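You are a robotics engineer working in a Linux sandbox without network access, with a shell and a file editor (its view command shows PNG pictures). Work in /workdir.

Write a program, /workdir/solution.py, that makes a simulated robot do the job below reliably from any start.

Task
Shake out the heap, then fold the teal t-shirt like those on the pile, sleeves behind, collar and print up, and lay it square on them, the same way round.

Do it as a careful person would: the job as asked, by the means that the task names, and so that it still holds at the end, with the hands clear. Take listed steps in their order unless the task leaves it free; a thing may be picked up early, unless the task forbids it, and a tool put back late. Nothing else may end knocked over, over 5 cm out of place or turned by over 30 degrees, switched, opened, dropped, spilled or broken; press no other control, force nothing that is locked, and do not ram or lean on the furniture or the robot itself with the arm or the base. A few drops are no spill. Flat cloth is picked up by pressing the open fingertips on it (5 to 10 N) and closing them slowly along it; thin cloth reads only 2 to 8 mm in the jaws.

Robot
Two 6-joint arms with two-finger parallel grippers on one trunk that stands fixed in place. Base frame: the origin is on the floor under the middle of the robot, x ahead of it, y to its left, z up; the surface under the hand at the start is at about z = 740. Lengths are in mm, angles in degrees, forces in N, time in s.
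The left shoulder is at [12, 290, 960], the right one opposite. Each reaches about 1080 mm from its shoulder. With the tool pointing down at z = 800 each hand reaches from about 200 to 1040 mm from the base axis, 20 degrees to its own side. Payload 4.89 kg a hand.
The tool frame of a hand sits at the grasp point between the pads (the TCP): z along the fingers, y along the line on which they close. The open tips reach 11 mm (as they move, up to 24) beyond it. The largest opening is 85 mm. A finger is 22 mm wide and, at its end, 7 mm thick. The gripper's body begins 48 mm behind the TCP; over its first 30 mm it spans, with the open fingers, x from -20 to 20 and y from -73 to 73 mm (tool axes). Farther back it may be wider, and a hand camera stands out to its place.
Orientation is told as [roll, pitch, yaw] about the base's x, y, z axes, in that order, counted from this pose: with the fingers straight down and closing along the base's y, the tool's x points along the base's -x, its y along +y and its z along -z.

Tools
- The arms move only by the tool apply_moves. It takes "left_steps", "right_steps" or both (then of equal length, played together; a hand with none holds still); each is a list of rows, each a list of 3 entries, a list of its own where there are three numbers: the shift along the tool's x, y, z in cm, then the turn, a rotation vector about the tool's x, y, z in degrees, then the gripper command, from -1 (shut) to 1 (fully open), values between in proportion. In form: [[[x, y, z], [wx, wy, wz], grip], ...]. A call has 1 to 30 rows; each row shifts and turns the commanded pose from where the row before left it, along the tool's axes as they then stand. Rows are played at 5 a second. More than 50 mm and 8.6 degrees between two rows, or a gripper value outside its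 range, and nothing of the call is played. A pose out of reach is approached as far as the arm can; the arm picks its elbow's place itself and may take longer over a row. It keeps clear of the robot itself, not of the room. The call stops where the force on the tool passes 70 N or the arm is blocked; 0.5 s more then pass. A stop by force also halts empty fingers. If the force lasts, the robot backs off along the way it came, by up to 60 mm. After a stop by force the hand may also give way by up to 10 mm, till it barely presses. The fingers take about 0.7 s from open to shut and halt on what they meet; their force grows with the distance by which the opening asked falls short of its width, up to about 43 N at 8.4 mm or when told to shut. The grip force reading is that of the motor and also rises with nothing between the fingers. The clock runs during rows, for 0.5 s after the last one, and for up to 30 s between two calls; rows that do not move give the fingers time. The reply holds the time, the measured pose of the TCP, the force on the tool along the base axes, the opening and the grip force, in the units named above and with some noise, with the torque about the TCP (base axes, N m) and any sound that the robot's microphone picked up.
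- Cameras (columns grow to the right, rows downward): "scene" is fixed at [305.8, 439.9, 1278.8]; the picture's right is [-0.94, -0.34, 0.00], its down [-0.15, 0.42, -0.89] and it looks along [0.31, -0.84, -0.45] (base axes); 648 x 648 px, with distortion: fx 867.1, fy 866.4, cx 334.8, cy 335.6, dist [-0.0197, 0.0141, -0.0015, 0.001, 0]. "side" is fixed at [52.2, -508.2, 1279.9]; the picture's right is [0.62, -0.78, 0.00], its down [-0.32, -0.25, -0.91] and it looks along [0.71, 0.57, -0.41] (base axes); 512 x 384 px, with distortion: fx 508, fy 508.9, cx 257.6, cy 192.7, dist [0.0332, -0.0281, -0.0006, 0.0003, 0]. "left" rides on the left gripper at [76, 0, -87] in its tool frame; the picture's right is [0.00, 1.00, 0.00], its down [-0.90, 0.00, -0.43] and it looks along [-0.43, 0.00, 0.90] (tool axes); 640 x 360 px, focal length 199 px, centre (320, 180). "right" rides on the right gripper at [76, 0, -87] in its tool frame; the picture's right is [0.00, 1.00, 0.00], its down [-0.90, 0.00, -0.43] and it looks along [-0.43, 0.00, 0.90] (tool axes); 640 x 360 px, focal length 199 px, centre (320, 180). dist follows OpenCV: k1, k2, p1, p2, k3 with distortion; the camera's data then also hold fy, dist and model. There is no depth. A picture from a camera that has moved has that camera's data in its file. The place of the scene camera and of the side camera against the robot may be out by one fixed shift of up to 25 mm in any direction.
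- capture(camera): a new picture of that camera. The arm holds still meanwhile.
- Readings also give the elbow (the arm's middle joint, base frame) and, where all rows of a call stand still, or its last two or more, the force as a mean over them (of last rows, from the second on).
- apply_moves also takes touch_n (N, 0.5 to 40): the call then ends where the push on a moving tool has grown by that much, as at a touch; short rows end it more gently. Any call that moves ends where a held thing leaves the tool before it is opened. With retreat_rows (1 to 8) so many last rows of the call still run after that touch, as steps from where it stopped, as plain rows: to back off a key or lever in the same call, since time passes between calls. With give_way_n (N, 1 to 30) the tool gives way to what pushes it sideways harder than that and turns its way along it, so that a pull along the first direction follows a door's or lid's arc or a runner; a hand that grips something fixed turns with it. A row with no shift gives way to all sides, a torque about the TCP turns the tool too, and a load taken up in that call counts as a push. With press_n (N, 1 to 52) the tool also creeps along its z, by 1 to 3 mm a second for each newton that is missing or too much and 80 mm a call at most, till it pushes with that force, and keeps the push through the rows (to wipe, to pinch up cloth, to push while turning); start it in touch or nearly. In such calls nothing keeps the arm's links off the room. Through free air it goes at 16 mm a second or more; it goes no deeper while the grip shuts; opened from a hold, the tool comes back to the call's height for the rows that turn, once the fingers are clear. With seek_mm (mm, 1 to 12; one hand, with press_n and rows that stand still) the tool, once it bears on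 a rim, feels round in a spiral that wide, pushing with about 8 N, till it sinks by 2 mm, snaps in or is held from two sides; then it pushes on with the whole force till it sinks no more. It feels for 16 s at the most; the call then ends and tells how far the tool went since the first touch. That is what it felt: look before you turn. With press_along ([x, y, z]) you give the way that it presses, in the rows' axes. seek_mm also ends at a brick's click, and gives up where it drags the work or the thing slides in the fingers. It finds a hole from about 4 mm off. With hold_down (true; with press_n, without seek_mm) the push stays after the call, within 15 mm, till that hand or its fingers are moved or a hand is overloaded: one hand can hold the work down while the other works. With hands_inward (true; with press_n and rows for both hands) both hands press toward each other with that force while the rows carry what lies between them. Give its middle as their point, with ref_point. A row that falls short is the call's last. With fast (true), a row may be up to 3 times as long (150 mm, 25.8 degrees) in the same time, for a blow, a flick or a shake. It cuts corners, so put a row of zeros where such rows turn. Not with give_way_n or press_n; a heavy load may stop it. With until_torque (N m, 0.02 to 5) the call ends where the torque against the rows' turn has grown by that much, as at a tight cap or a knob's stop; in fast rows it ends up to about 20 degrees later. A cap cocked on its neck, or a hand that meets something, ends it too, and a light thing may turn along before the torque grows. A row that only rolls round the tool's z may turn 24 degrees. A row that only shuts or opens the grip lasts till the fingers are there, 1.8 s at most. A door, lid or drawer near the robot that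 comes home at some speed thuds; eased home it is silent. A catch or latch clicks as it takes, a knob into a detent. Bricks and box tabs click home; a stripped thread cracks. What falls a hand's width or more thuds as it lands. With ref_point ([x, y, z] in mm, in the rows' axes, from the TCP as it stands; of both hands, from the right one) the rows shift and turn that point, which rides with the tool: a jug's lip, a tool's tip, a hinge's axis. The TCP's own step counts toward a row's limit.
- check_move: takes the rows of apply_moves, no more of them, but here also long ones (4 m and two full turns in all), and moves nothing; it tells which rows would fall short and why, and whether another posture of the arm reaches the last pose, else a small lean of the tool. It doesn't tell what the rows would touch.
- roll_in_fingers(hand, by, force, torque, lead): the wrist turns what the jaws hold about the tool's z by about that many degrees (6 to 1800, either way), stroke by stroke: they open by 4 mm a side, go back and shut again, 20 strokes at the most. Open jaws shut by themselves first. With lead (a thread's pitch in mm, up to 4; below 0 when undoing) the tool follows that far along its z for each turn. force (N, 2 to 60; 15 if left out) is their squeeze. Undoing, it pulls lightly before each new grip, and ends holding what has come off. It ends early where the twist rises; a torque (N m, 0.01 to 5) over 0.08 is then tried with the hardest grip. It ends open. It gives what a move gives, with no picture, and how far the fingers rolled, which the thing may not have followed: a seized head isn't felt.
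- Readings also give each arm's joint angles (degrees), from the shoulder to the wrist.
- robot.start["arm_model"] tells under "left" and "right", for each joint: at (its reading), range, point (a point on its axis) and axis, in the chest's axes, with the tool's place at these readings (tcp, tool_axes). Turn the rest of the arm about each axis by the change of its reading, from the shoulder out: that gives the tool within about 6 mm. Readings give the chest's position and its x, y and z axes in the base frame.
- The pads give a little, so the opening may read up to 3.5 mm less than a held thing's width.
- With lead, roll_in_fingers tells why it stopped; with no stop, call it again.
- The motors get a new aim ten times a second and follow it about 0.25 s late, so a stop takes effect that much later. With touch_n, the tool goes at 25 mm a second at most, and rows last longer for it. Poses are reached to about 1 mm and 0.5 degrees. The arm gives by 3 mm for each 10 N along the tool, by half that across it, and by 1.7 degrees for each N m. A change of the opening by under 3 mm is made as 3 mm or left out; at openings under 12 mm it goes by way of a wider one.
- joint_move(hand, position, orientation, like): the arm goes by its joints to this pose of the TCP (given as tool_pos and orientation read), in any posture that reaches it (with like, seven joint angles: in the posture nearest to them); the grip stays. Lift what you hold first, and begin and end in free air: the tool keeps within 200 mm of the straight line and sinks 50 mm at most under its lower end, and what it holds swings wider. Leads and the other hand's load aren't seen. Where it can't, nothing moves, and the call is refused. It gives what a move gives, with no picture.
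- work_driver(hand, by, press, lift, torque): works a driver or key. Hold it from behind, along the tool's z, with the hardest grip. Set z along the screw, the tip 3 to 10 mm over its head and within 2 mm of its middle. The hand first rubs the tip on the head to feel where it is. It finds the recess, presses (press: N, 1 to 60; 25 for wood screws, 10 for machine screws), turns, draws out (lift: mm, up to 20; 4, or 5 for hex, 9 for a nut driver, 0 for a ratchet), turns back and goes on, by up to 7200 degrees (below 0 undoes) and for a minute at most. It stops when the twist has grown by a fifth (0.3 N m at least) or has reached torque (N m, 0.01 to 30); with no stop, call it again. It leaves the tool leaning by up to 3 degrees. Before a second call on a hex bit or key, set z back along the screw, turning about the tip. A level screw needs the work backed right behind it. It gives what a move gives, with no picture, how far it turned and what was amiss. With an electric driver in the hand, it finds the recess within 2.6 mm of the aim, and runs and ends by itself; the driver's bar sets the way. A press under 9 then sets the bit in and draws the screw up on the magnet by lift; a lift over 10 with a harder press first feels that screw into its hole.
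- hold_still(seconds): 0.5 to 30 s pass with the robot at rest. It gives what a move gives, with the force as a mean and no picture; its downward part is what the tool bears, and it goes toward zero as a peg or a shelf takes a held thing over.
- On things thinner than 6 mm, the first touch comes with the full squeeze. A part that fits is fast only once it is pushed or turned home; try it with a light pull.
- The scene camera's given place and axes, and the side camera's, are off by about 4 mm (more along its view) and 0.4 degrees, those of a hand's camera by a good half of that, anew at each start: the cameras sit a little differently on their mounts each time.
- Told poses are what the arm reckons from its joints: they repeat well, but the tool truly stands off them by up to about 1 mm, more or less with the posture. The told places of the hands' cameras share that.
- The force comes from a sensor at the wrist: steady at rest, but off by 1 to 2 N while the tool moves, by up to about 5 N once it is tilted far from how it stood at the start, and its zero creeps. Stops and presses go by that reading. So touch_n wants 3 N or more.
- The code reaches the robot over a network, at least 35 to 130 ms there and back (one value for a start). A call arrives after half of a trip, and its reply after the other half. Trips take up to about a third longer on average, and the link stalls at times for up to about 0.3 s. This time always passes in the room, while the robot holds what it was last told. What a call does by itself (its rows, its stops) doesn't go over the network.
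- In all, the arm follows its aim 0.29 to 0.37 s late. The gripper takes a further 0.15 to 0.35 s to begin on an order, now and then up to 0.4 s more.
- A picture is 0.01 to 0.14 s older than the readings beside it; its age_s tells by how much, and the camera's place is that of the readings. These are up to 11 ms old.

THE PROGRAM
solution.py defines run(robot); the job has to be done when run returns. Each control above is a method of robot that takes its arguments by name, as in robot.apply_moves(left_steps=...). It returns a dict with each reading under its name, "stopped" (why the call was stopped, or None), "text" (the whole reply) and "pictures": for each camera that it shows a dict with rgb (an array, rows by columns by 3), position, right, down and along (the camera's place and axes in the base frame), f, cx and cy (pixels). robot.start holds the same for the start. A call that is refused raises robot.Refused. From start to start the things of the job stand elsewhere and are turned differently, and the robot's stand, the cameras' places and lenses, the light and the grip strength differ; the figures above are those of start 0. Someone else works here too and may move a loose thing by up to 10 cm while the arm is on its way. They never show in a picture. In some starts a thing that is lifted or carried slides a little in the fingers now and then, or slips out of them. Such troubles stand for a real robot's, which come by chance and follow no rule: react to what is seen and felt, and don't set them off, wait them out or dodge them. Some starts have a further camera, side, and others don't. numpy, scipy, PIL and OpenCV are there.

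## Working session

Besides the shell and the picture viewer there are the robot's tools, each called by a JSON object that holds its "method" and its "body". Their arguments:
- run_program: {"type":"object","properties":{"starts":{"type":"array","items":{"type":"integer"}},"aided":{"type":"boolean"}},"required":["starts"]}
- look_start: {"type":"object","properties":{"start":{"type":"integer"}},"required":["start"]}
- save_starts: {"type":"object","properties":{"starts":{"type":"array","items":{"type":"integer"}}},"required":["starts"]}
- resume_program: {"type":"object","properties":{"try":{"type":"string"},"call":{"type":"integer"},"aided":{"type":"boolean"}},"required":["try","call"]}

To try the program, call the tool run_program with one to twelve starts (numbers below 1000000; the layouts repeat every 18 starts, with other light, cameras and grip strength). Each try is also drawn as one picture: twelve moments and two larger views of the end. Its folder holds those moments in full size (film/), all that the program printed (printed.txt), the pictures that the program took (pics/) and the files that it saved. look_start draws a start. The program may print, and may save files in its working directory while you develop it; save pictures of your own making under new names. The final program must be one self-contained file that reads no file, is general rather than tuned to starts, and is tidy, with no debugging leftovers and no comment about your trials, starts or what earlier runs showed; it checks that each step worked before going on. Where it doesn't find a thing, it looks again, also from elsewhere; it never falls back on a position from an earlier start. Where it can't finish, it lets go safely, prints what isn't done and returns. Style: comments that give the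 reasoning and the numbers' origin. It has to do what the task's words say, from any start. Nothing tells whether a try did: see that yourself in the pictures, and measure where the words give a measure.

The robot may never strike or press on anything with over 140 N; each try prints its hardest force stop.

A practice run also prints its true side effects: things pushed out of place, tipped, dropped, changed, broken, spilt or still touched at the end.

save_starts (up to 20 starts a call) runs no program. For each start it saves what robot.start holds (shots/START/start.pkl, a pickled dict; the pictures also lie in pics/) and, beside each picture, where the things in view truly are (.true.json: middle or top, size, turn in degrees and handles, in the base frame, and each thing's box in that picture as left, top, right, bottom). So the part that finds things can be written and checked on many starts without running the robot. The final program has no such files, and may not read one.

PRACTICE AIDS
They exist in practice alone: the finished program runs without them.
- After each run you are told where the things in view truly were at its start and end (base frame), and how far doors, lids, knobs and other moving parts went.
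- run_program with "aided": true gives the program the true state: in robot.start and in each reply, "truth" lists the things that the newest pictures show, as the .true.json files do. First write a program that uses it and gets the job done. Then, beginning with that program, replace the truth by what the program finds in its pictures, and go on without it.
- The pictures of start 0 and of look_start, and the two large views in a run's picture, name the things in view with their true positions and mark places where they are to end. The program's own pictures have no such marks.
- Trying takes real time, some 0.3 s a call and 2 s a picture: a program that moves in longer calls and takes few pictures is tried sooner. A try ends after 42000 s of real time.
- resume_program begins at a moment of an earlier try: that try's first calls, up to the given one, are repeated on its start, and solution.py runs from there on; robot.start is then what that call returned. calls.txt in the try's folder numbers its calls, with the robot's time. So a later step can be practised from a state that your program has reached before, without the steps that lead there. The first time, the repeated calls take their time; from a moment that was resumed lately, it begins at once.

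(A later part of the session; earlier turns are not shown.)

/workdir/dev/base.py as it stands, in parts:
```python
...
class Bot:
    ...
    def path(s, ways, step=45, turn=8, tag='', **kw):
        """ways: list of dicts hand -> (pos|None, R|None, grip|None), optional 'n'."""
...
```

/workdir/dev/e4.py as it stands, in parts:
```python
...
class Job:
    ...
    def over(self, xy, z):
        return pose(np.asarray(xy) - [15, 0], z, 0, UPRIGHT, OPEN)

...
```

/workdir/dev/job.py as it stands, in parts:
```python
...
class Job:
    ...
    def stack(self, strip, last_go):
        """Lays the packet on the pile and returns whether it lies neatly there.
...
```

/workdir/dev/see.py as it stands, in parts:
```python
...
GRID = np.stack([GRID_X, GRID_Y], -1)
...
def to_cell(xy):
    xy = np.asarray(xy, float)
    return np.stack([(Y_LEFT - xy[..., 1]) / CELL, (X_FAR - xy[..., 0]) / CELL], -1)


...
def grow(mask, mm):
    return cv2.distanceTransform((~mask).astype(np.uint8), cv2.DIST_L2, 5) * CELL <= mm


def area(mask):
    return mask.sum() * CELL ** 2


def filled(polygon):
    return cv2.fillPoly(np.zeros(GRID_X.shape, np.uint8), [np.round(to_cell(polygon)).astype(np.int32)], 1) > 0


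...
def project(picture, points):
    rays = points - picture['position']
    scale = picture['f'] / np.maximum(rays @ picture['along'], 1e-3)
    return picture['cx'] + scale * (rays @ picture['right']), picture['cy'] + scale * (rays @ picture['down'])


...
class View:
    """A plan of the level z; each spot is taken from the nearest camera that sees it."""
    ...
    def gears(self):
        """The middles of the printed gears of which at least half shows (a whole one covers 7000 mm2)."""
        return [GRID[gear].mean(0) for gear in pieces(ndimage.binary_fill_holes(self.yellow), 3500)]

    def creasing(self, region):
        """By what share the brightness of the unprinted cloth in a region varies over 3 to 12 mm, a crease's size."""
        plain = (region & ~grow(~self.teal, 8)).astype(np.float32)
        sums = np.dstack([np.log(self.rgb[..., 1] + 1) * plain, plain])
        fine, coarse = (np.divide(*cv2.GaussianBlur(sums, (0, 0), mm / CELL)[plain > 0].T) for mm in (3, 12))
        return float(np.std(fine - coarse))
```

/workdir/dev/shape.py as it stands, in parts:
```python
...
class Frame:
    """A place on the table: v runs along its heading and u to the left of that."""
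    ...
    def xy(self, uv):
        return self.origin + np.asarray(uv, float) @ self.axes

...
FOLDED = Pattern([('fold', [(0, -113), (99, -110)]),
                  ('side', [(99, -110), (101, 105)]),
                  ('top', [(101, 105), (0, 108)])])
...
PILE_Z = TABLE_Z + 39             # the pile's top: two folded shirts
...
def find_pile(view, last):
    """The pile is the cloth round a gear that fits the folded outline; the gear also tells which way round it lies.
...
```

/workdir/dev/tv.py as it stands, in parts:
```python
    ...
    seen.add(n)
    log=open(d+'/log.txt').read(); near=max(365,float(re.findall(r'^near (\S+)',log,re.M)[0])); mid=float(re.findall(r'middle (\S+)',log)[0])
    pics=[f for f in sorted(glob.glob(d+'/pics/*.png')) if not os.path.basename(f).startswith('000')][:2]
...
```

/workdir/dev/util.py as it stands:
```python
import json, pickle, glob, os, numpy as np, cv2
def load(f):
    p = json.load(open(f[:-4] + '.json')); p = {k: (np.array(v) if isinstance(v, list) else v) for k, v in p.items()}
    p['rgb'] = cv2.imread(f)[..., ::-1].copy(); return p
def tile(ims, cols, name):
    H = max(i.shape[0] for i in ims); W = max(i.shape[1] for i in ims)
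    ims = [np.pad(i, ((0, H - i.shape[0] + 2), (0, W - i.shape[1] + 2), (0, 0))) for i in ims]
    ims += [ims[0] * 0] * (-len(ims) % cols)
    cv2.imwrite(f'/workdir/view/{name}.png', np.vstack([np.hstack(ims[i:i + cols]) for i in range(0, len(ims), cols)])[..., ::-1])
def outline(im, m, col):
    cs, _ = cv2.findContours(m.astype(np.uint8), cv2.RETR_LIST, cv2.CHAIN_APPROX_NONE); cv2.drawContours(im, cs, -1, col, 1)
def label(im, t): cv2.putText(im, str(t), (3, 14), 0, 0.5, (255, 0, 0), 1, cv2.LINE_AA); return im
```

{"method": "run_program", "body": {"starts": [126,127,128,129,130,131,132,133,134,135,140,141]}}

```text
start 126: the program ran to its end; ended at 973 s after 467 calls; force stops 0; side effects: none; picture: runs/026_start126/film.png
truly, at the start (base frame, mm): teal t-shirt middle [637.0, -92.0, 775.0], its own corners (two of the hem, then the upper outer ends) [[684.0, -138.0, 741.0], [620.0, -110.0, 741.0], [603.0, 9.0, 741.0], [662.0, -54.0, 741.0]], the middle of its top edge [651.0, -69.0, 816.0], 17% lying open; folded teal t-shirt middle [505.0, -430.0, 771.0], turned -80.0 degrees; folded teal t-shirt middle [517.0, -418.0, 750.0], turned -83.0 degrees
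truly, at the end (base frame, mm): teal t-shirt middle [500.0, -431.0, 793.0], its own corners (two of the hem, then the upper outer ends) [[595.0, -332.0, 786.0], [601.0, -470.0, 798.0], [558.0, -476.0, 792.0], [545.0, -420.0, 786.0]], the middle of its top edge [623.0, -408.0, 780.0], 30% lying open; folded teal t-shirt middle [505.0, -431.0, 771.0], turned -80.0 degrees; folded teal t-shirt middle [517.0, -418.0, 750.0], turned -83.0 degrees
Mishap: the shirt does not come to lie neatly on the pile.
Mishap: the shirt has not come apart.
Mishap: the shirt does not come to lie flat.
Done: the shirt lies folded on the pile.

start 127: the program ran to its end; ended at 166 s after 90 calls; force stops 0; side effects: none; picture: runs/026_start127/film.png
truly, at the start (base frame, mm): teal t-shirt middle [505.0, 48.0, 775.0], its own corners (two of the hem, then the upper outer ends) [[516.0, -16.0, 741.0], [481.0, 44.0, 741.0], [536.0, 150.0, 741.0], [547.0, 64.0, 741.0]], the middle of its top edge [529.0, 60.0, 816.0], 17% lying open; folded teal t-shirt middle [428.0, -237.0, 771.0], turned -68.0 degrees; folded teal t-shirt middle [437.0, -227.0, 750.0], turned -71.0 degrees
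truly, at the end (base frame, mm): teal t-shirt middle [436.0, -239.0, 796.0], its own corners (two of the hem, then the upper outer ends) [[514.0, -154.0, 792.0], [553.0, -252.0, 786.0], [475.0, -294.0, 791.0], [458.0, -166.0, 799.0]], the middle of its top edge [540.0, -196.0, 787.0], 28% lying open; folded teal t-shirt middle [428.0, -238.0, 771.0], turned -68.0 degrees; folded teal t-shirt middle [437.0, -227.0, 750.0], turned -71.0 degrees
Done: the shirt lies folded on the pile.

start 128: the program ran to its end; ended at 156 s after 80 calls; force stops 0; side effects: none; picture: runs/026_start128/film.png
truly, at the start (base frame, mm): teal t-shirt middle [544.0, -23.0, 775.0], its own corners (two of the hem, then the upper outer ends) [[576.0, -80.0, 741.0], [523.0, -34.0, 741.0], [541.0, 84.0, 741.0], [579.0, 7.0, 741.0]], the middle of its top edge [564.0, -4.0, 816.0], 17% lying open; folded teal t-shirt middle [474.0, -446.0, 771.0], turned -76.0 degrees; folded teal t-shirt middle [484.0, -433.0, 750.0], turned -79.0 degrees
truly, at the end (base frame, mm): teal t-shirt middle [467.0, -450.0, 796.0], its own corners (two of the hem, then the upper outer ends) [[561.0, -351.0, 795.0], [583.0, -467.0, 789.0], [511.0, -512.0, 792.0], [495.0, -395.0, 791.0]], the middle of its top edge [581.0, -417.0, 785.0], 27% lying open; folded teal t-shirt middle [474.0, -446.0, 771.0], turned -76.0 degrees; folded teal t-shirt middle [484.0, -433.0, 750.0], turned -79.0 degrees
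Done: the shirt lies folded on the pile.

start 129: the program ran to its end; ended at 166 s after 80 calls; force stops 0; side effects: none; picture: runs/026_start129/film.png
truly, at the start (base frame, mm): teal t-shirt middle [527.0, -72.0, 775.0], its own corners (two of the hem, then the upper outer ends) [[565.0, -124.0, 741.0], [507.0, -86.0, 741.0], [512.0, 34.0, 741.0], [558.0, -39.0, 741.0]], the middle of its top edge [544.0, -51.0, 816.0], 17% lying open; folded teal t-shirt middle [457.0, -426.0, 771.0], turned -107.0 degrees; folded teal t-shirt middle [467.0, -426.0, 750.0], turned -110.0 degrees
truly, at the end (base frame, mm): teal t-shirt middle [453.0, -438.0, 795.0], its own corners (two of the hem, then the upper outer ends) [[566.0, -437.0, 788.0], [524.0, -542.0, 785.0], [464.0, -507.0, 796.0], [519.0, -405.0, 797.0]], the middle of its top edge [571.0, -475.0, 776.0], 28% lying open; folded teal t-shirt middle [457.0, -426.0, 771.0], turned -107.0 degrees; folded teal t-shirt middle [467.0, -426.0, 750.0], turned -110.0 degrees
Done: the shirt lies folded on the pile.

start 130: the program ran to its end; ended at 511 s after 231 calls; force stops 0; side effects: none; picture: runs/026_start130/film.png
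truly, at the start (base frame, mm): teal t-shirt middle [745.0, -224.0, 775.0], its own corners (two of the hem, then the upper outer ends) [[771.0, -284.0, 741.0], [723.0, -233.0, 741.0], [753.0, -118.0, 741.0], [783.0, -199.0, 741.0]], the middle of its top edge [766.0, -207.0, 816.0], 17% lying open; folded teal t-shirt middle [664.0, -522.0, 771.0], turned -80.0 degrees; folded teal t-shirt middle [675.0, -510.0, 750.0], turned -82.0 degrees
truly, at the end (base frame, mm): teal t-shirt middle [662.0, -521.0, 797.0], its own corners (two of the hem, then the upper outer ends) [[747.0, -462.0, 784.0], [777.0, -580.0, 791.0], [712.0, -530.0, 798.0], [681.0, -464.0, 810.0]], the middle of its top edge [770.0, -504.0, 785.0], 27% lying open; folded teal t-shirt middle [663.0, -522.0, 771.0], turned -80.0 degrees; folded teal t-shirt middle [675.0, -510.0, 750.0], turned -82.0 degrees
Mishap: the shirt does not come to lie neatly on the pile.
Done: the shirt lies folded on the pile.

start 131: the program ran to its end; ended at 176 s after 89 calls; force stops 0; side effects: none; picture: runs/026_start131/film.png
truly, at the start (base frame, mm): teal t-shirt middle [670.0, 117.0, 775.0], its own corners (two of the hem, then the upper outer ends) [[703.0, 61.0, 741.0], [649.0, 104.0, 741.0], [665.0, 223.0, 741.0], [705.0, 147.0, 741.0]], the middle of its top edge [689.0, 136.0, 816.0], 17% lying open; folded teal t-shirt middle [617.0, -282.0, 771.0], turned -91.0 degrees; folded teal t-shirt middle [625.0, -280.0, 750.0], turned -94.0 degrees
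truly, at the end (base frame, mm): teal t-shirt middle [617.0, -293.0, 793.0], its own corners (two of the hem, then the upper outer ends) [[736.0, -227.0, 783.0], [725.0, -339.0, 786.0], [659.0, -356.0, 789.0], [639.0, -244.0, 790.0]], the middle of its top edge [737.0, -283.0, 781.0], 29% lying open; folded teal t-shirt middle [616.0, -282.0, 771.0], turned -91.0 degrees; folded teal t-shirt middle [625.0, -280.0, 750.0], turned -94.0 degrees
Done: the shirt lies folded on the pile.

start 132: the program ran to its end; ended at 155 s after 80 calls; force stops 0; side effects: none; picture: runs/026_start132/film.png
truly, at the start (base frame, mm): teal t-shirt middle [664.0, 0.0, 775.0], its own corners (two of the hem, then the upper outer ends) [[681.0, -63.0, 741.0], [640.0, -6.0, 741.0], [685.0, 104.0, 741.0], [704.0, 20.0, 741.0]], the middle of its top edge [687.0, 14.0, 816.0], 17% lying open; folded teal t-shirt middle [499.0, -291.0, 771.0], turned -90.0 degrees; folded teal t-shirt middle [508.0, -287.0, 750.0], turned -92.0 degrees
truly, at the end (base frame, mm): teal t-shirt middle [494.0, -296.0, 795.0], its own corners (two of the hem, then the upper outer ends) [[597.0, -239.0, 789.0], [595.0, -386.0, 785.0], [536.0, -363.0, 793.0], [524.0, -237.0, 792.0]], the middle of its top edge [622.0, -288.0, 778.0], 28% lying open; folded teal t-shirt middle [499.0, -291.0, 771.0], turned -90.0 degrees; folded teal t-shirt middle [508.0, -287.0, 750.0], turned -92.0 degrees
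Done: the shirt lies folded on the pile.

start 133: the program ran to its end; ended at 155 s after 80 calls; force stops 0; side effects: none; picture: runs/026_start133/film.png
truly, at the start (base frame, mm): teal t-shirt middle [509.0, 85.0, 775.0], its own corners (two of the hem, then the upper outer ends) [[530.0, 23.0, 741.0], [486.0, 77.0, 741.0], [524.0, 190.0, 741.0], [548.0, 107.0, 741.0]], the middle of its top edge [531.0, 100.0, 816.0], 17% lying open; folded teal t-shirt middle [525.0, -284.0, 771.0], turned -105.0 degrees; folded teal t-shirt middle [535.0, -285.0, 750.0], turned -108.0 degrees
truly, at the end (base frame, mm): teal t-shirt middle [515.0, -284.0, 796.0], its own corners (two of the hem, then the upper outer ends) [[625.0, -258.0, 806.0], [607.0, -365.0, 790.0], [543.0, -362.0, 805.0], [554.0, -239.0, 791.0]], the middle of its top edge [631.0, -299.0, 786.0], 27% lying open; folded teal t-shirt middle [525.0, -284.0, 771.0], turned -105.0 degrees; folded teal t-shirt middle [535.0, -285.0, 750.0], turned -108.0 degrees
Done: the shirt lies folded on the pile.

start 134: the program ran to its end; ended at 159 s after 80 calls; force stops 0; side effects: none; picture: runs/026_start134/film.png
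truly, at the start (base frame, mm): teal t-shirt middle [428.0, 117.0, 775.0], its own corners (two of the hem, then the upper outer ends) [[425.0, 52.0, 741.0], [403.0, 119.0, 741.0], [481.0, 210.0, 741.0], [473.0, 124.0, 741.0]], the middle of its top edge [454.0, 123.0, 816.0], 17% lying open; folded teal t-shirt middle [438.0, -255.0, 771.0], turned -112.0 degrees; folded teal t-shirt middle [448.0, -252.0, 750.0], turned -114.0 degrees
truly, at the end (base frame, mm): teal t-shirt middle [431.0, -260.0, 796.0], its own corners (two of the hem, then the upper outer ends) [[541.0, -264.0, 787.0], [514.0, -339.0, 787.0], [438.0, -320.0, 791.0], [483.0, -209.0, 796.0]], the middle of its top edge [548.0, -307.0, 780.0], 27% lying open; folded teal t-shirt middle [438.0, -255.0, 771.0], turned -112.0 degrees; folded teal t-shirt middle [448.0, -252.0, 750.0], turned -114.0 degrees
Done: the shirt lies folded on the pile.

start 135: the program ran to its end; ended at 166 s after 90 calls; force stops 0; side effects: none; picture: runs/026_start135/film.png
truly, at the start (base frame, mm): teal t-shirt middle [534.0, 88.0, 775.0], its own corners (two of the hem, then the upper outer ends) [[580.0, 43.0, 741.0], [517.0, 71.0, 741.0], [501.0, 190.0, 741.0], [559.0, 126.0, 741.0]], the middle of its top edge [547.0, 112.0, 816.0], 17% lying open; folded teal t-shirt middle [478.0, -337.0, 771.0], turned -73.0 degrees; folded teal t-shirt middle [487.0, -324.0, 750.0], turned -76.0 degrees
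truly, at the end (base frame, mm): teal t-shirt middle [478.0, -338.0, 794.0], its own corners (two of the hem, then the upper outer ends) [[563.0, -214.0, 786.0], [603.0, -355.0, 790.0], [544.0, -384.0, 793.0], [510.0, -292.0, 787.0]], the middle of its top edge [590.0, -301.0, 783.0], 29% lying open; folded teal t-shirt middle [478.0, -337.0, 771.0], turned -73.0 degrees; folded teal t-shirt middle [487.0, -324.0, 750.0], turned -76.0 degrees
Done: the shirt lies folded on the pile.

start 140: the program ran to its end; ended at 233 s after 126 calls; force stops 0; side effects: none; picture: runs/026_start140/film.png
truly, at the start (base frame, mm): teal t-shirt middle [616.0, 13.0, 775.0], its own corners (two of the hem, then the upper outer ends) [[646.0, -45.0, 741.0], [594.0, 2.0, 741.0], [617.0, 119.0, 741.0], [652.0, 40.0, 741.0]], the middle of its top edge [636.0, 31.0, 816.0], 17% lying open; folded teal t-shirt middle [486.0, -269.0, 771.0], turned -77.0 degrees; folded teal t-shirt middle [496.0, -256.0, 750.0], turned -80.0 degrees
truly, at the end (base frame, mm): teal t-shirt middle [478.0, -274.0, 793.0], its own corners (two of the hem, then the upper outer ends) [[596.0, -187.0, 796.0], [579.0, -310.0, 783.0], [567.0, -337.0, 798.0], [481.0, -221.0, 796.0]], the middle of its top edge [562.0, -239.0, 801.0], 31% lying open; folded teal t-shirt middle [486.0, -269.0, 771.0], turned -77.0 degrees
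Mishap: the fingers closed on nothing.
Not done: the pile is not clearly seen.

start 141: the program ran to its end; ended at 185 s after 90 calls; force stops 0; side effects: none; picture: runs/026_start141/film.png
truly, at the start (base frame, mm): teal t-shirt middle [529.0, -60.0, 775.0], its own corners (two of the hem, then the upper outer ends) [[560.0, -117.0, 741.0], [508.0, -71.0, 741.0], [526.0, 47.0, 741.0], [564.0, -30.0, 741.0]], the middle of its top edge [548.0, -41.0, 816.0], 17% lying open; folded teal t-shirt middle [422.0, -386.0, 771.0], turned -89.0 degrees; folded teal t-shirt middle [431.0, -382.0, 750.0], turned -91.0 degrees; yellow filament refill middle [953.0, -575.0, 815.0], turned -95.0 degrees
truly, at the end (base frame, mm): teal t-shirt middle [423.0, -391.0, 795.0], its own corners (two of the hem, then the upper outer ends) [[534.0, -316.0, 789.0], [545.0, -451.0, 787.0], [470.0, -471.0, 794.0], [462.0, -349.0, 792.0]], the middle of its top edge [539.0, -382.0, 786.0], 29% lying open; folded teal t-shirt middle [422.0, -386.0, 771.0], turned -89.0 degrees; folded teal t-shirt middle [431.0, -382.0, 750.0], turned -91.0 degrees
Done: the shirt lies folded on the pile.
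```

```bash
cd /workdir; cat dev/pv.py; ls runs/026_start140 runs/026_start140/film; ls runs/026_start140/pics | grep png | tr '\n' ' '; cat > dev/fin.py <<'E'
import sys,re; sys.path.insert(0,'/workdir/dev')
from pv import *
# fin.py cols dirs: the last right-hand picture of each try, as a plan of the pile
def pileframe(d):
    pics=[f for f in sorted(glob.glob(d+'/pics/*right.png')) if not os.path.basename(f).startswith('000')]
    p=find_pile(View([load(pics[1])],PILE_Z),None); return Frame(p.origin,p.angle+1.5),pics
def ortho(f,F,z,half=165,px=1.2):
    p=load(f); t=np.arange(half,-half,-1/px); v,u=np.meshgrid(t,t,indexing='ij'); xy=F.xy(np.stack([u,v],-1))
    c,r=project(p,np.dstack([xy,np.full(u.shape,z)])); im=cv2.remap(p['rgb'],c.astype('f4'),r.astype('f4'),cv2.INTER_CUBIC)
    return (im*(135/np.percentile(im[100:-100,100:-100,1],50))).clip(0,255).astype('u1')
def boxed(im,half=165,px=1.2):
    for su in (1,-1):
        for sv in (1,-1): cv2.drawMarker(im,(int((half+su*107)*px),int((half+sv*120)*px)),(255,0,0),cv2.MARKER_CROSS,10,1)
    return im
if __name__=='__main__':
    ims=[]
    for d in sys.argv[2:]:
        F,pics=pileframe(d); ims.append(label(boxed(ortho(pics[-1],F,795)),d[14:]))
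    tile(ims,int(sys.argv[1]),'a')
E
python3 dev/fin.py 4 runs/026_*
```

```text
import sys,re; sys.path.insert(0,'/workdir/dev')
from util import *
exec(open('/workdir/dev/see.py').read()); exec(open('/workdir/dev/shape.py').read())
def plan(f, F, z, sc=1.6, R=170):
    pic = load(f); V,U=np.meshgrid(np.arange(R,-R,-1/sc),np.arange(R,-R,-1/sc),indexing='ij')
    xy=F.xy(np.dstack([U,V])); u,v=project(pic,np.dstack([xy,np.full(U.shape,z)]))
    im=cv2.remap(pic['rgb'],u.astype('f4'),v.astype('f4'),cv2.INTER_CUBIC); o=im.copy()
    for g,c in ((0,(255,255,0)),(25,(255,0,0))):
        cv2.rectangle(o,(int((R-107.5-g)*sc),int((R-122-g)*sc)),(int((R+107.5+g)*sc),int((R+122+g)*sc)),c,1)
    return cv2.addWeighted(im,.5,o,.5,0)
if __name__=='__main__':
    F=Frame((457,-426),-17)
    tile([plan('runs/008_start3/pics/005_right.png',F,779),plan('runs/009_start3/pics/091_right.png',F,792),plan('runs/009_start3/pics/091_right.png',F,805)],3,'a')
runs/026_start140:
calls.txt
film
film.png
pics
printed.txt
solution.py

runs/026_start140/film:
00_0s.png
01_18s.png
02_30s.png
03_47s.png
04_63s.png
05_88s.png
06_100s.png
07_122s.png
08_150s.png
09_183s.png
10_206s.png
11_233s.png
000_left.png 000_right.png 000_scene.png 000_side.png 002_left.png 003_right.png 005_right.png 009_right.png 020_left.png 031_left.png 032_right.png 047_left.png 048_right.png 063_left.png 064_right.png 078_left.png 079_right.png 087_right.png 089_right.png 091_left.png 092_right.png 103_right.png 120_right.png 138_left.png 139_right.png 141_left.png 142_right.png 144_left.png 145_right.png 147_right.png 150_left.png 151_right.png 153_right.png 155_right.png 
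```

View /workdir/view/a.png

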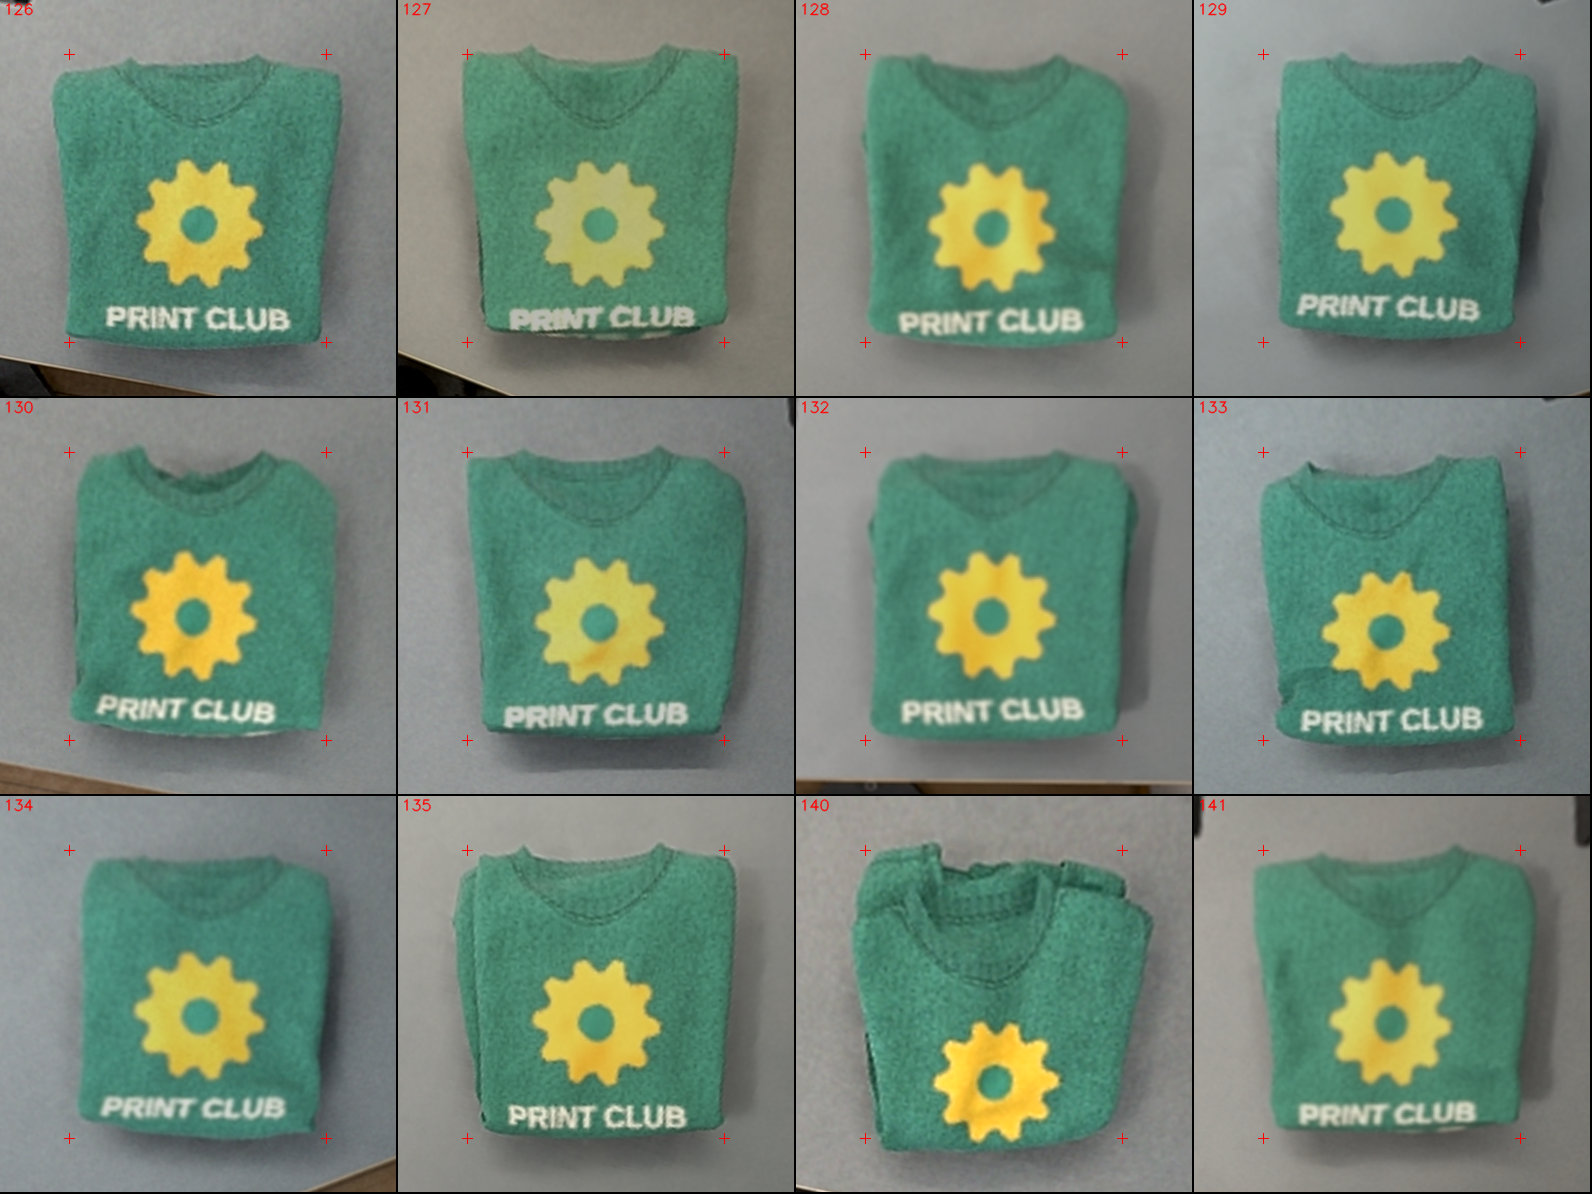

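```bash
cd /workdir; tail -50 runs/026_start140/calls.txt | cut -c1-220; cat > dev/st.py <<'E'
from fin import *
# st.py cols dirs: all single right-hand pictures over the pile
ims=[]
for d in sys.argv[2:]:
    F,pics=pileframe(d); last=-9
    for f in pics:
        p=load(f); n=int(os.path.basename(f)[:3])
        if np.linalg.norm(p['position'][:2]-F.origin)<130 and p['position'][2]<1230:
            if n-last>4 and n>10: ims.append(label(boxed(ortho(f,F,795,px=.95),px=.95),f'{d[14:]} {n}'))
            last=n
tile(ims,int(sys.argv[1]),'a')
E
python3 dev/st.py 5 runs/026_start{140,126,130,127,135,141,131}
```

```text
77 160.6 s apply_moves
78 161.9 s apply_moves
79 163.9 s apply_moves
80 164.0 s capture
81 167.0 s apply_moves
82 169.0 s apply_moves
83 170.5 s apply_moves
84 172.1 s apply_moves
85 174.6 s apply_moves
86 177.3 s apply_moves
87 183.3 s apply_moves
88 185.2 s apply_moves
89 188.0 s apply_moves
90 190.4 s apply_moves
91 191.7 s apply_moves
92 192.9 s apply_moves
93 194.8 s apply_moves
94 195.0 s capture
95 197.9 s apply_moves
96 199.9 s apply_moves
97 201.4 s apply_moves
98 202.8 s apply_moves
99 204.4 s apply_moves
100 206.4 s apply_moves
101 207.9 s apply_moves
102 209.3 s apply_moves
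103 210.9 s apply_moves
104 213.1 s apply_moves
105 214.7 s apply_moves
106 216.0 s apply_moves
107 217.4 s apply_moves
108 218.3 s apply_moves
109 220.5 s apply_moves
110 220.7 s capture
111 220.8 s capture
112 222.4 s apply_moves
113 222.5 s capture
114 222.6 s capture
115 224.7 s apply_moves
116 224.8 s capture
117 224.9 s capture
118 227.7 s apply_moves
119 227.8 s capture
120 229.3 s apply_moves
121 229.4 s capture
122 229.5 s capture
123 230.9 s apply_moves
124 231.0 s capture
125 233.1 s apply_moves
126 233.2 s capture
```

View /workdir/view/a.png

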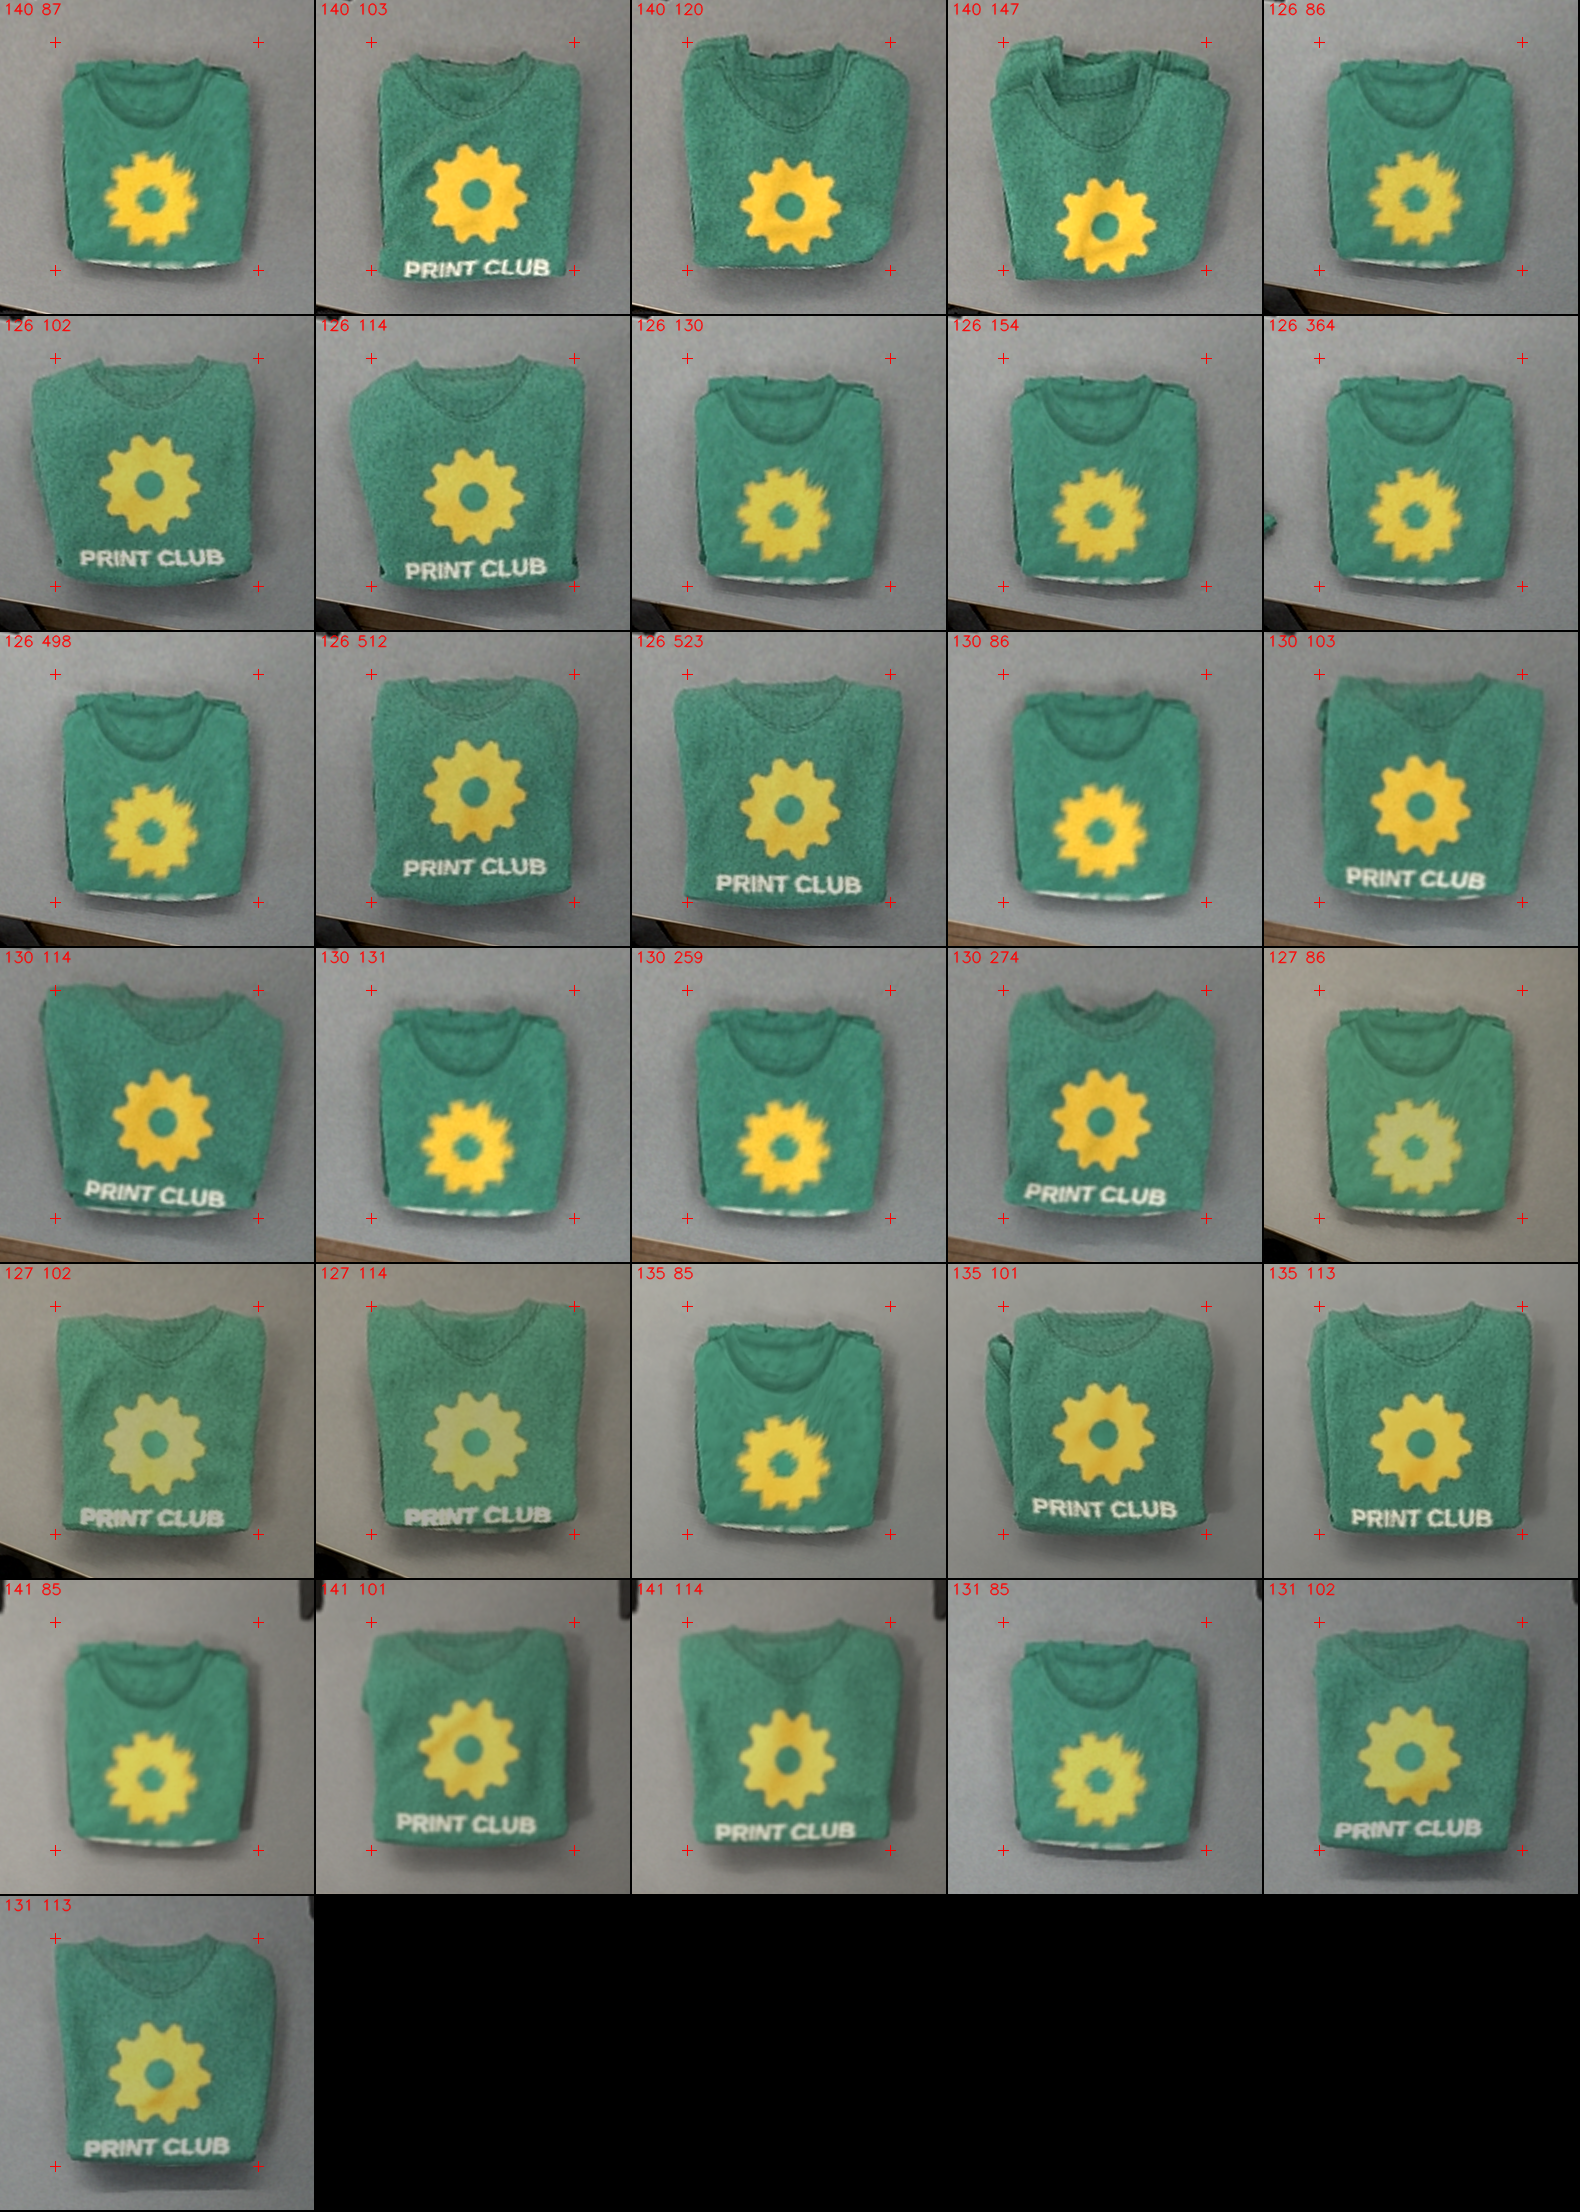

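```bash
cd /workdir; cat > dev/fl.py <<'E'
from fin import *
HALF = np.array([107.0, 118.0])
def cloth_on(f,F,z):
    v=View([load(f)],z); return v,ndimage.binary_propagation(filled(F.xy(FOLDED.corners))&v.cloth,mask=v.cloth)
def lays(d):
    F,pics=pileframe(d); out=[]; over=[]
    for f in pics:
        p=json.load(open(f[:-4]+'.json')); n=int(os.path.basename(f)[:3])
        if np.linalg.norm(p['position'][:2]-F.origin)<160 and 1100<p['position'][2]<1230 and p['along'][2]<-.9 and abs(p['right'][1])>.99: over.append((n,f,p['position'][2]))
    bare=None
    for i,(n,f,z) in enumerate(over):
        if n<12 or z<1160: continue
        v,c=cloth_on(f,F,PILE_Z+20)
        if area(c)<42500: bare=c; continue
        if bare is None: continue
        extra=[g for m,g,zz in over[i+1:i+3] if zz<1160]
        out.append((n,f,v,c,bare,extra))
    return F,out
if __name__=='__main__':
  for d in sys.argv[1:]:
    pile,L=lays(d)
    var=re.sub(r"[{}':,]","",open(d+'/log.txt').readline().strip())[7:70] if os.path.exists(d+'/log.txt') else ''
    for n,f,view,cloth,bare,extra in L:
        g=view.gears()
        if not g: print(d[5:],n,'no gear'); continue
        gear=g[0]; off,outside=pile.uv(gear)-(0,95-HALF[1]),pile.uv(GRID[cloth&~grow(bare,3)])
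        shift=max(*abs(off),(abs(outside)-HALF).max(initial=0)); so=(abs(outside-off)-HALF).max(initial=0)
        cr=view.creasing(filled(Frame(gear,pile.angle).xy([(85,-60),(85,65),(-85,65),(-85,-60)])))
        uv=pile.uv(GRID[cloth]); s=''
        if len(extra)==2:
            R=[pile.uv(GRID[cloth_on(e,pile,788)[1]]) for e in extra]; s=f'true u {R[1][:,0].max():.0f} {R[0][:,0].min():.0f} w {R[1][:,0].max()-R[0][:,0].min():.0f}'
        print(d[5:],n,f"off {off.round()} shift {shift/25:.2f} out {so/15:.2f} crease {cr/.032:.2f} | u {uv[:,0].max():.0f} {uv[:,0].min():.0f} v {uv[:,1].max():.0f} {uv[:,1].min():.0f} size {np.ptp(uv,axis=0).round()}",s,var)
E
python3 dev/fl.py runs/022_* runs/026_*
```

```text
022_start102 105 off [3. 5.] shift 0.22 out 0.52 crease 0.65 | u 106 -111 v 116 -116 size [218. 232.] true u 108 -114 w 222 12 rounds 4 goes 1 lays 2 relay False more 0 hemw 160
022_start103 105 off [3. 9.] shift 0.36 out 0.82 crease 0.63 | u 102 -116 v 117 -116 size [218. 233.] true u 103 -118 w 222 13 rounds 4 goes 1 lays 2 relay False more 6 hemw 160
022_start91 107 off [6. 3.] shift 0.25 out 0.44 crease 0.90 | u 98 -103 v 115 -122 size [202. 236.] true u 104 -107 w 211 1 rounds 4 goes 1 lays 2 relay False more 0 hemw 170
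022_start94 107 off [11. 21.] shift 0.82 out 1.25 crease 0.73 | u 110 -114 v 122 -114 size [225. 236.] true u 112 -117 w 230 4 rounds 4 goes 1 lays 2 relay False more 6 hemw 170
022_start94 126 off [0. 3.] shift 0.40 out 0.69 crease 0.59 | u 107 -117 v 116 -118 size [224. 234.] true u 109 -120 w 229 4 rounds 4 goes 1 lays 2 relay False more 6 hemw 170
022_start95 107 off [ 2. -2.] shift 0.18 out 0.16 crease 0.74 | u 98 -106 v 113 -122 size [203. 235.] true u 103 -107 w 211 5 rounds 4 goes 1 lays 2 relay False more 0 hemw 160
022_start96 106 off [3. 6.] shift 0.26 out 0.41 crease 0.97 | u 109 -107 v 114 -118 size [216. 232.] true u 113 -107 w 220 6 rounds 4 goes 1 lays 2 relay False more 0 hemw 170
022_start98 106 off [-0.  3.] shift 0.40 out 0.65 crease 0.66 | u 102 -117 v 115 -119 size [219. 234.] true u 103 -118 w 221 8 rounds 4 goes 1 lays 2 relay False more 6 hemw 160
022_start99 105 off [-7.  5.] shift 0.26 out 0.35 crease 0.50 | u 102 -113 v 112 -118 size [216. 230.] true u 104 -116 w 221 9 rounds 4 goes 1 lays 2 relay False more 6 hemw 170
026_start126 102 off [ 8. 10.] shift 0.89 out 0.94 crease 0.57 | u 129 -101 v 117 -119 size [230. 236.]  
026_start126 114 off [-0. -2.] shift 0.83 out 1.39 crease 0.65 | u 128 -115 v 118 -123 size [243. 240.]  
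026_start126 512 off [-2. 20.] shift 0.80 out 1.59 crease 0.62 | u 106 -108 v 113 -122 size [214. 235.]  
026_start126 523 off [-1.  1.] shift 0.51 out 0.90 crease 0.65 | u 120 -117 v 113 -125 size [236. 237.]  
026_start127 102 off [ 3. -2.] shift 0.18 out 0.52 crease 0.89 | u 104 -111 v 114 -120 size [215. 234.]  
026_start127 114 off [-3.  1.] shift 0.34 out 0.37 crease 0.42 | u 109 -115 v 121 -115 size [225. 235.]  
026_start128 103 off [ 2. -2.] shift 0.19 out 0.30 crease 0.82 | u 108 -109 v 114 -123 size [217. 237.]  
026_start129 103 off [-1.  9.] shift 0.48 out 0.71 crease 0.61 | u 94 -119 v 115 -116 size [212. 231.]  
026_start130 103 off [1. 5.] shift 0.80 out 1.39 crease 0.65 | u 107 -127 v 116 -115 size [234. 231.]  
026_start130 114 off [-6.  6.] shift 0.91 out 1.29 crease 0.54 | u 120 -130 v 123 -115 size [250. 238.]  
026_start130 274 off [4. 6.] shift 0.26 out 0.63 crease 0.67 | u 104 -112 v 120 -115 size [217. 235.]  
026_start131 102 off [12.  2.] shift 0.47 out 0.98 crease 0.58 | u 110 -110 v 113 -125 size [220. 237.]  
026_start131 113 off [-2.  1.] shift 0.60 out 0.85 crease 0.60 | u 103 -122 v 119 -117 size [225. 235.]  
026_start132 102 off [3. 7.] shift 0.36 out 0.77 crease 0.62 | u 102 -116 v 115 -119 size [218. 234.]  
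026_start133 102 off [ 5. -7.] shift 0.26 out 0.02 crease 0.61 | u 108 -100 v 112 -123 size [208. 235.]  
026_start135 101 off [1. 9.] shift 0.67 out 1.03 crease 0.66 | u 124 -110 v 114 -119 size [234. 232.]  
026_start135 113 off [ 0. -1.] shift 0.37 out 0.62 crease 0.57 | u 116 -113 v 119 -119 size [230. 239.]  
026_start140 120 off [ -1. -29.] shift 1.16 out 2.34 crease 0.62 | u 111 -123 v 124 -116 size [234. 240.]  
026_start140 147 off [ -0. -49.] shift 1.98 out 3.60 crease 0.61 | u 119 -128 v 123 -128 size [247. 251.]  
026_start141 101 off [4. 9.] shift 0.37 out 0.43 crease 0.93 | u 114 -99 v 110 -115 size [213. 225.]  
026_start141 114 off [ 2. -1.] shift 0.40 out 0.80 crease 0.71 | u 113 -117 v 116 -113 size [230. 229.]  
```

```bash
cd /workdir; cat > dev/sq.py <<'E'
from fin import *
# sq.py cols scale dirs: every look of a try, as plans
ims=[]; sc=float(sys.argv[2])
for d in sys.argv[3:]:
    d,*rng=d.split(':'); lo,hi=map(int,rng) if rng else (6,9999)
    fs=[f for f in sorted(glob.glob(d+'/pics/*.png')) if lo<=int(os.path.basename(f)[:3])<=hi and 'scene' not in f]; F,_=pileframe(d)
    mid=max(F.xy(FOLDED.corners)[:,1].max()+300,0); near=max(365,F.origin[0]-180); i=0
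    while i<len(fs):
        n=int(os.path.basename(fs[i])[:3]); k=2 if i+1<len(fs) and int(os.path.basename(fs[i+1])[:3])==n+1 and 'left' in fs[i] else 1
        P=[load(f) for f in fs[i:i+k]]; i+=k
        if k==1 and np.linalg.norm(P[0]['position'][:2]-F.origin)<160: continue
        im=View(P).rgb.clip(0,255).astype('u1'); a=to_cell((near+570,mid+330)).astype(int); b=to_cell((near-50,mid-330)).astype(int)
        ims.append(label(cv2.resize(im[a[1]:b[1],a[0]:b[0]],None,fx=sc,fy=sc,interpolation=cv2.INTER_AREA),f'{d[14:]} {n}'))
tile(ims,int(sys.argv[1]),'a')
E
python3 dev/sq.py 8 0.6 runs/026_start126:115:490 runs/026_start130:115:250
```

```text
(no output)
```

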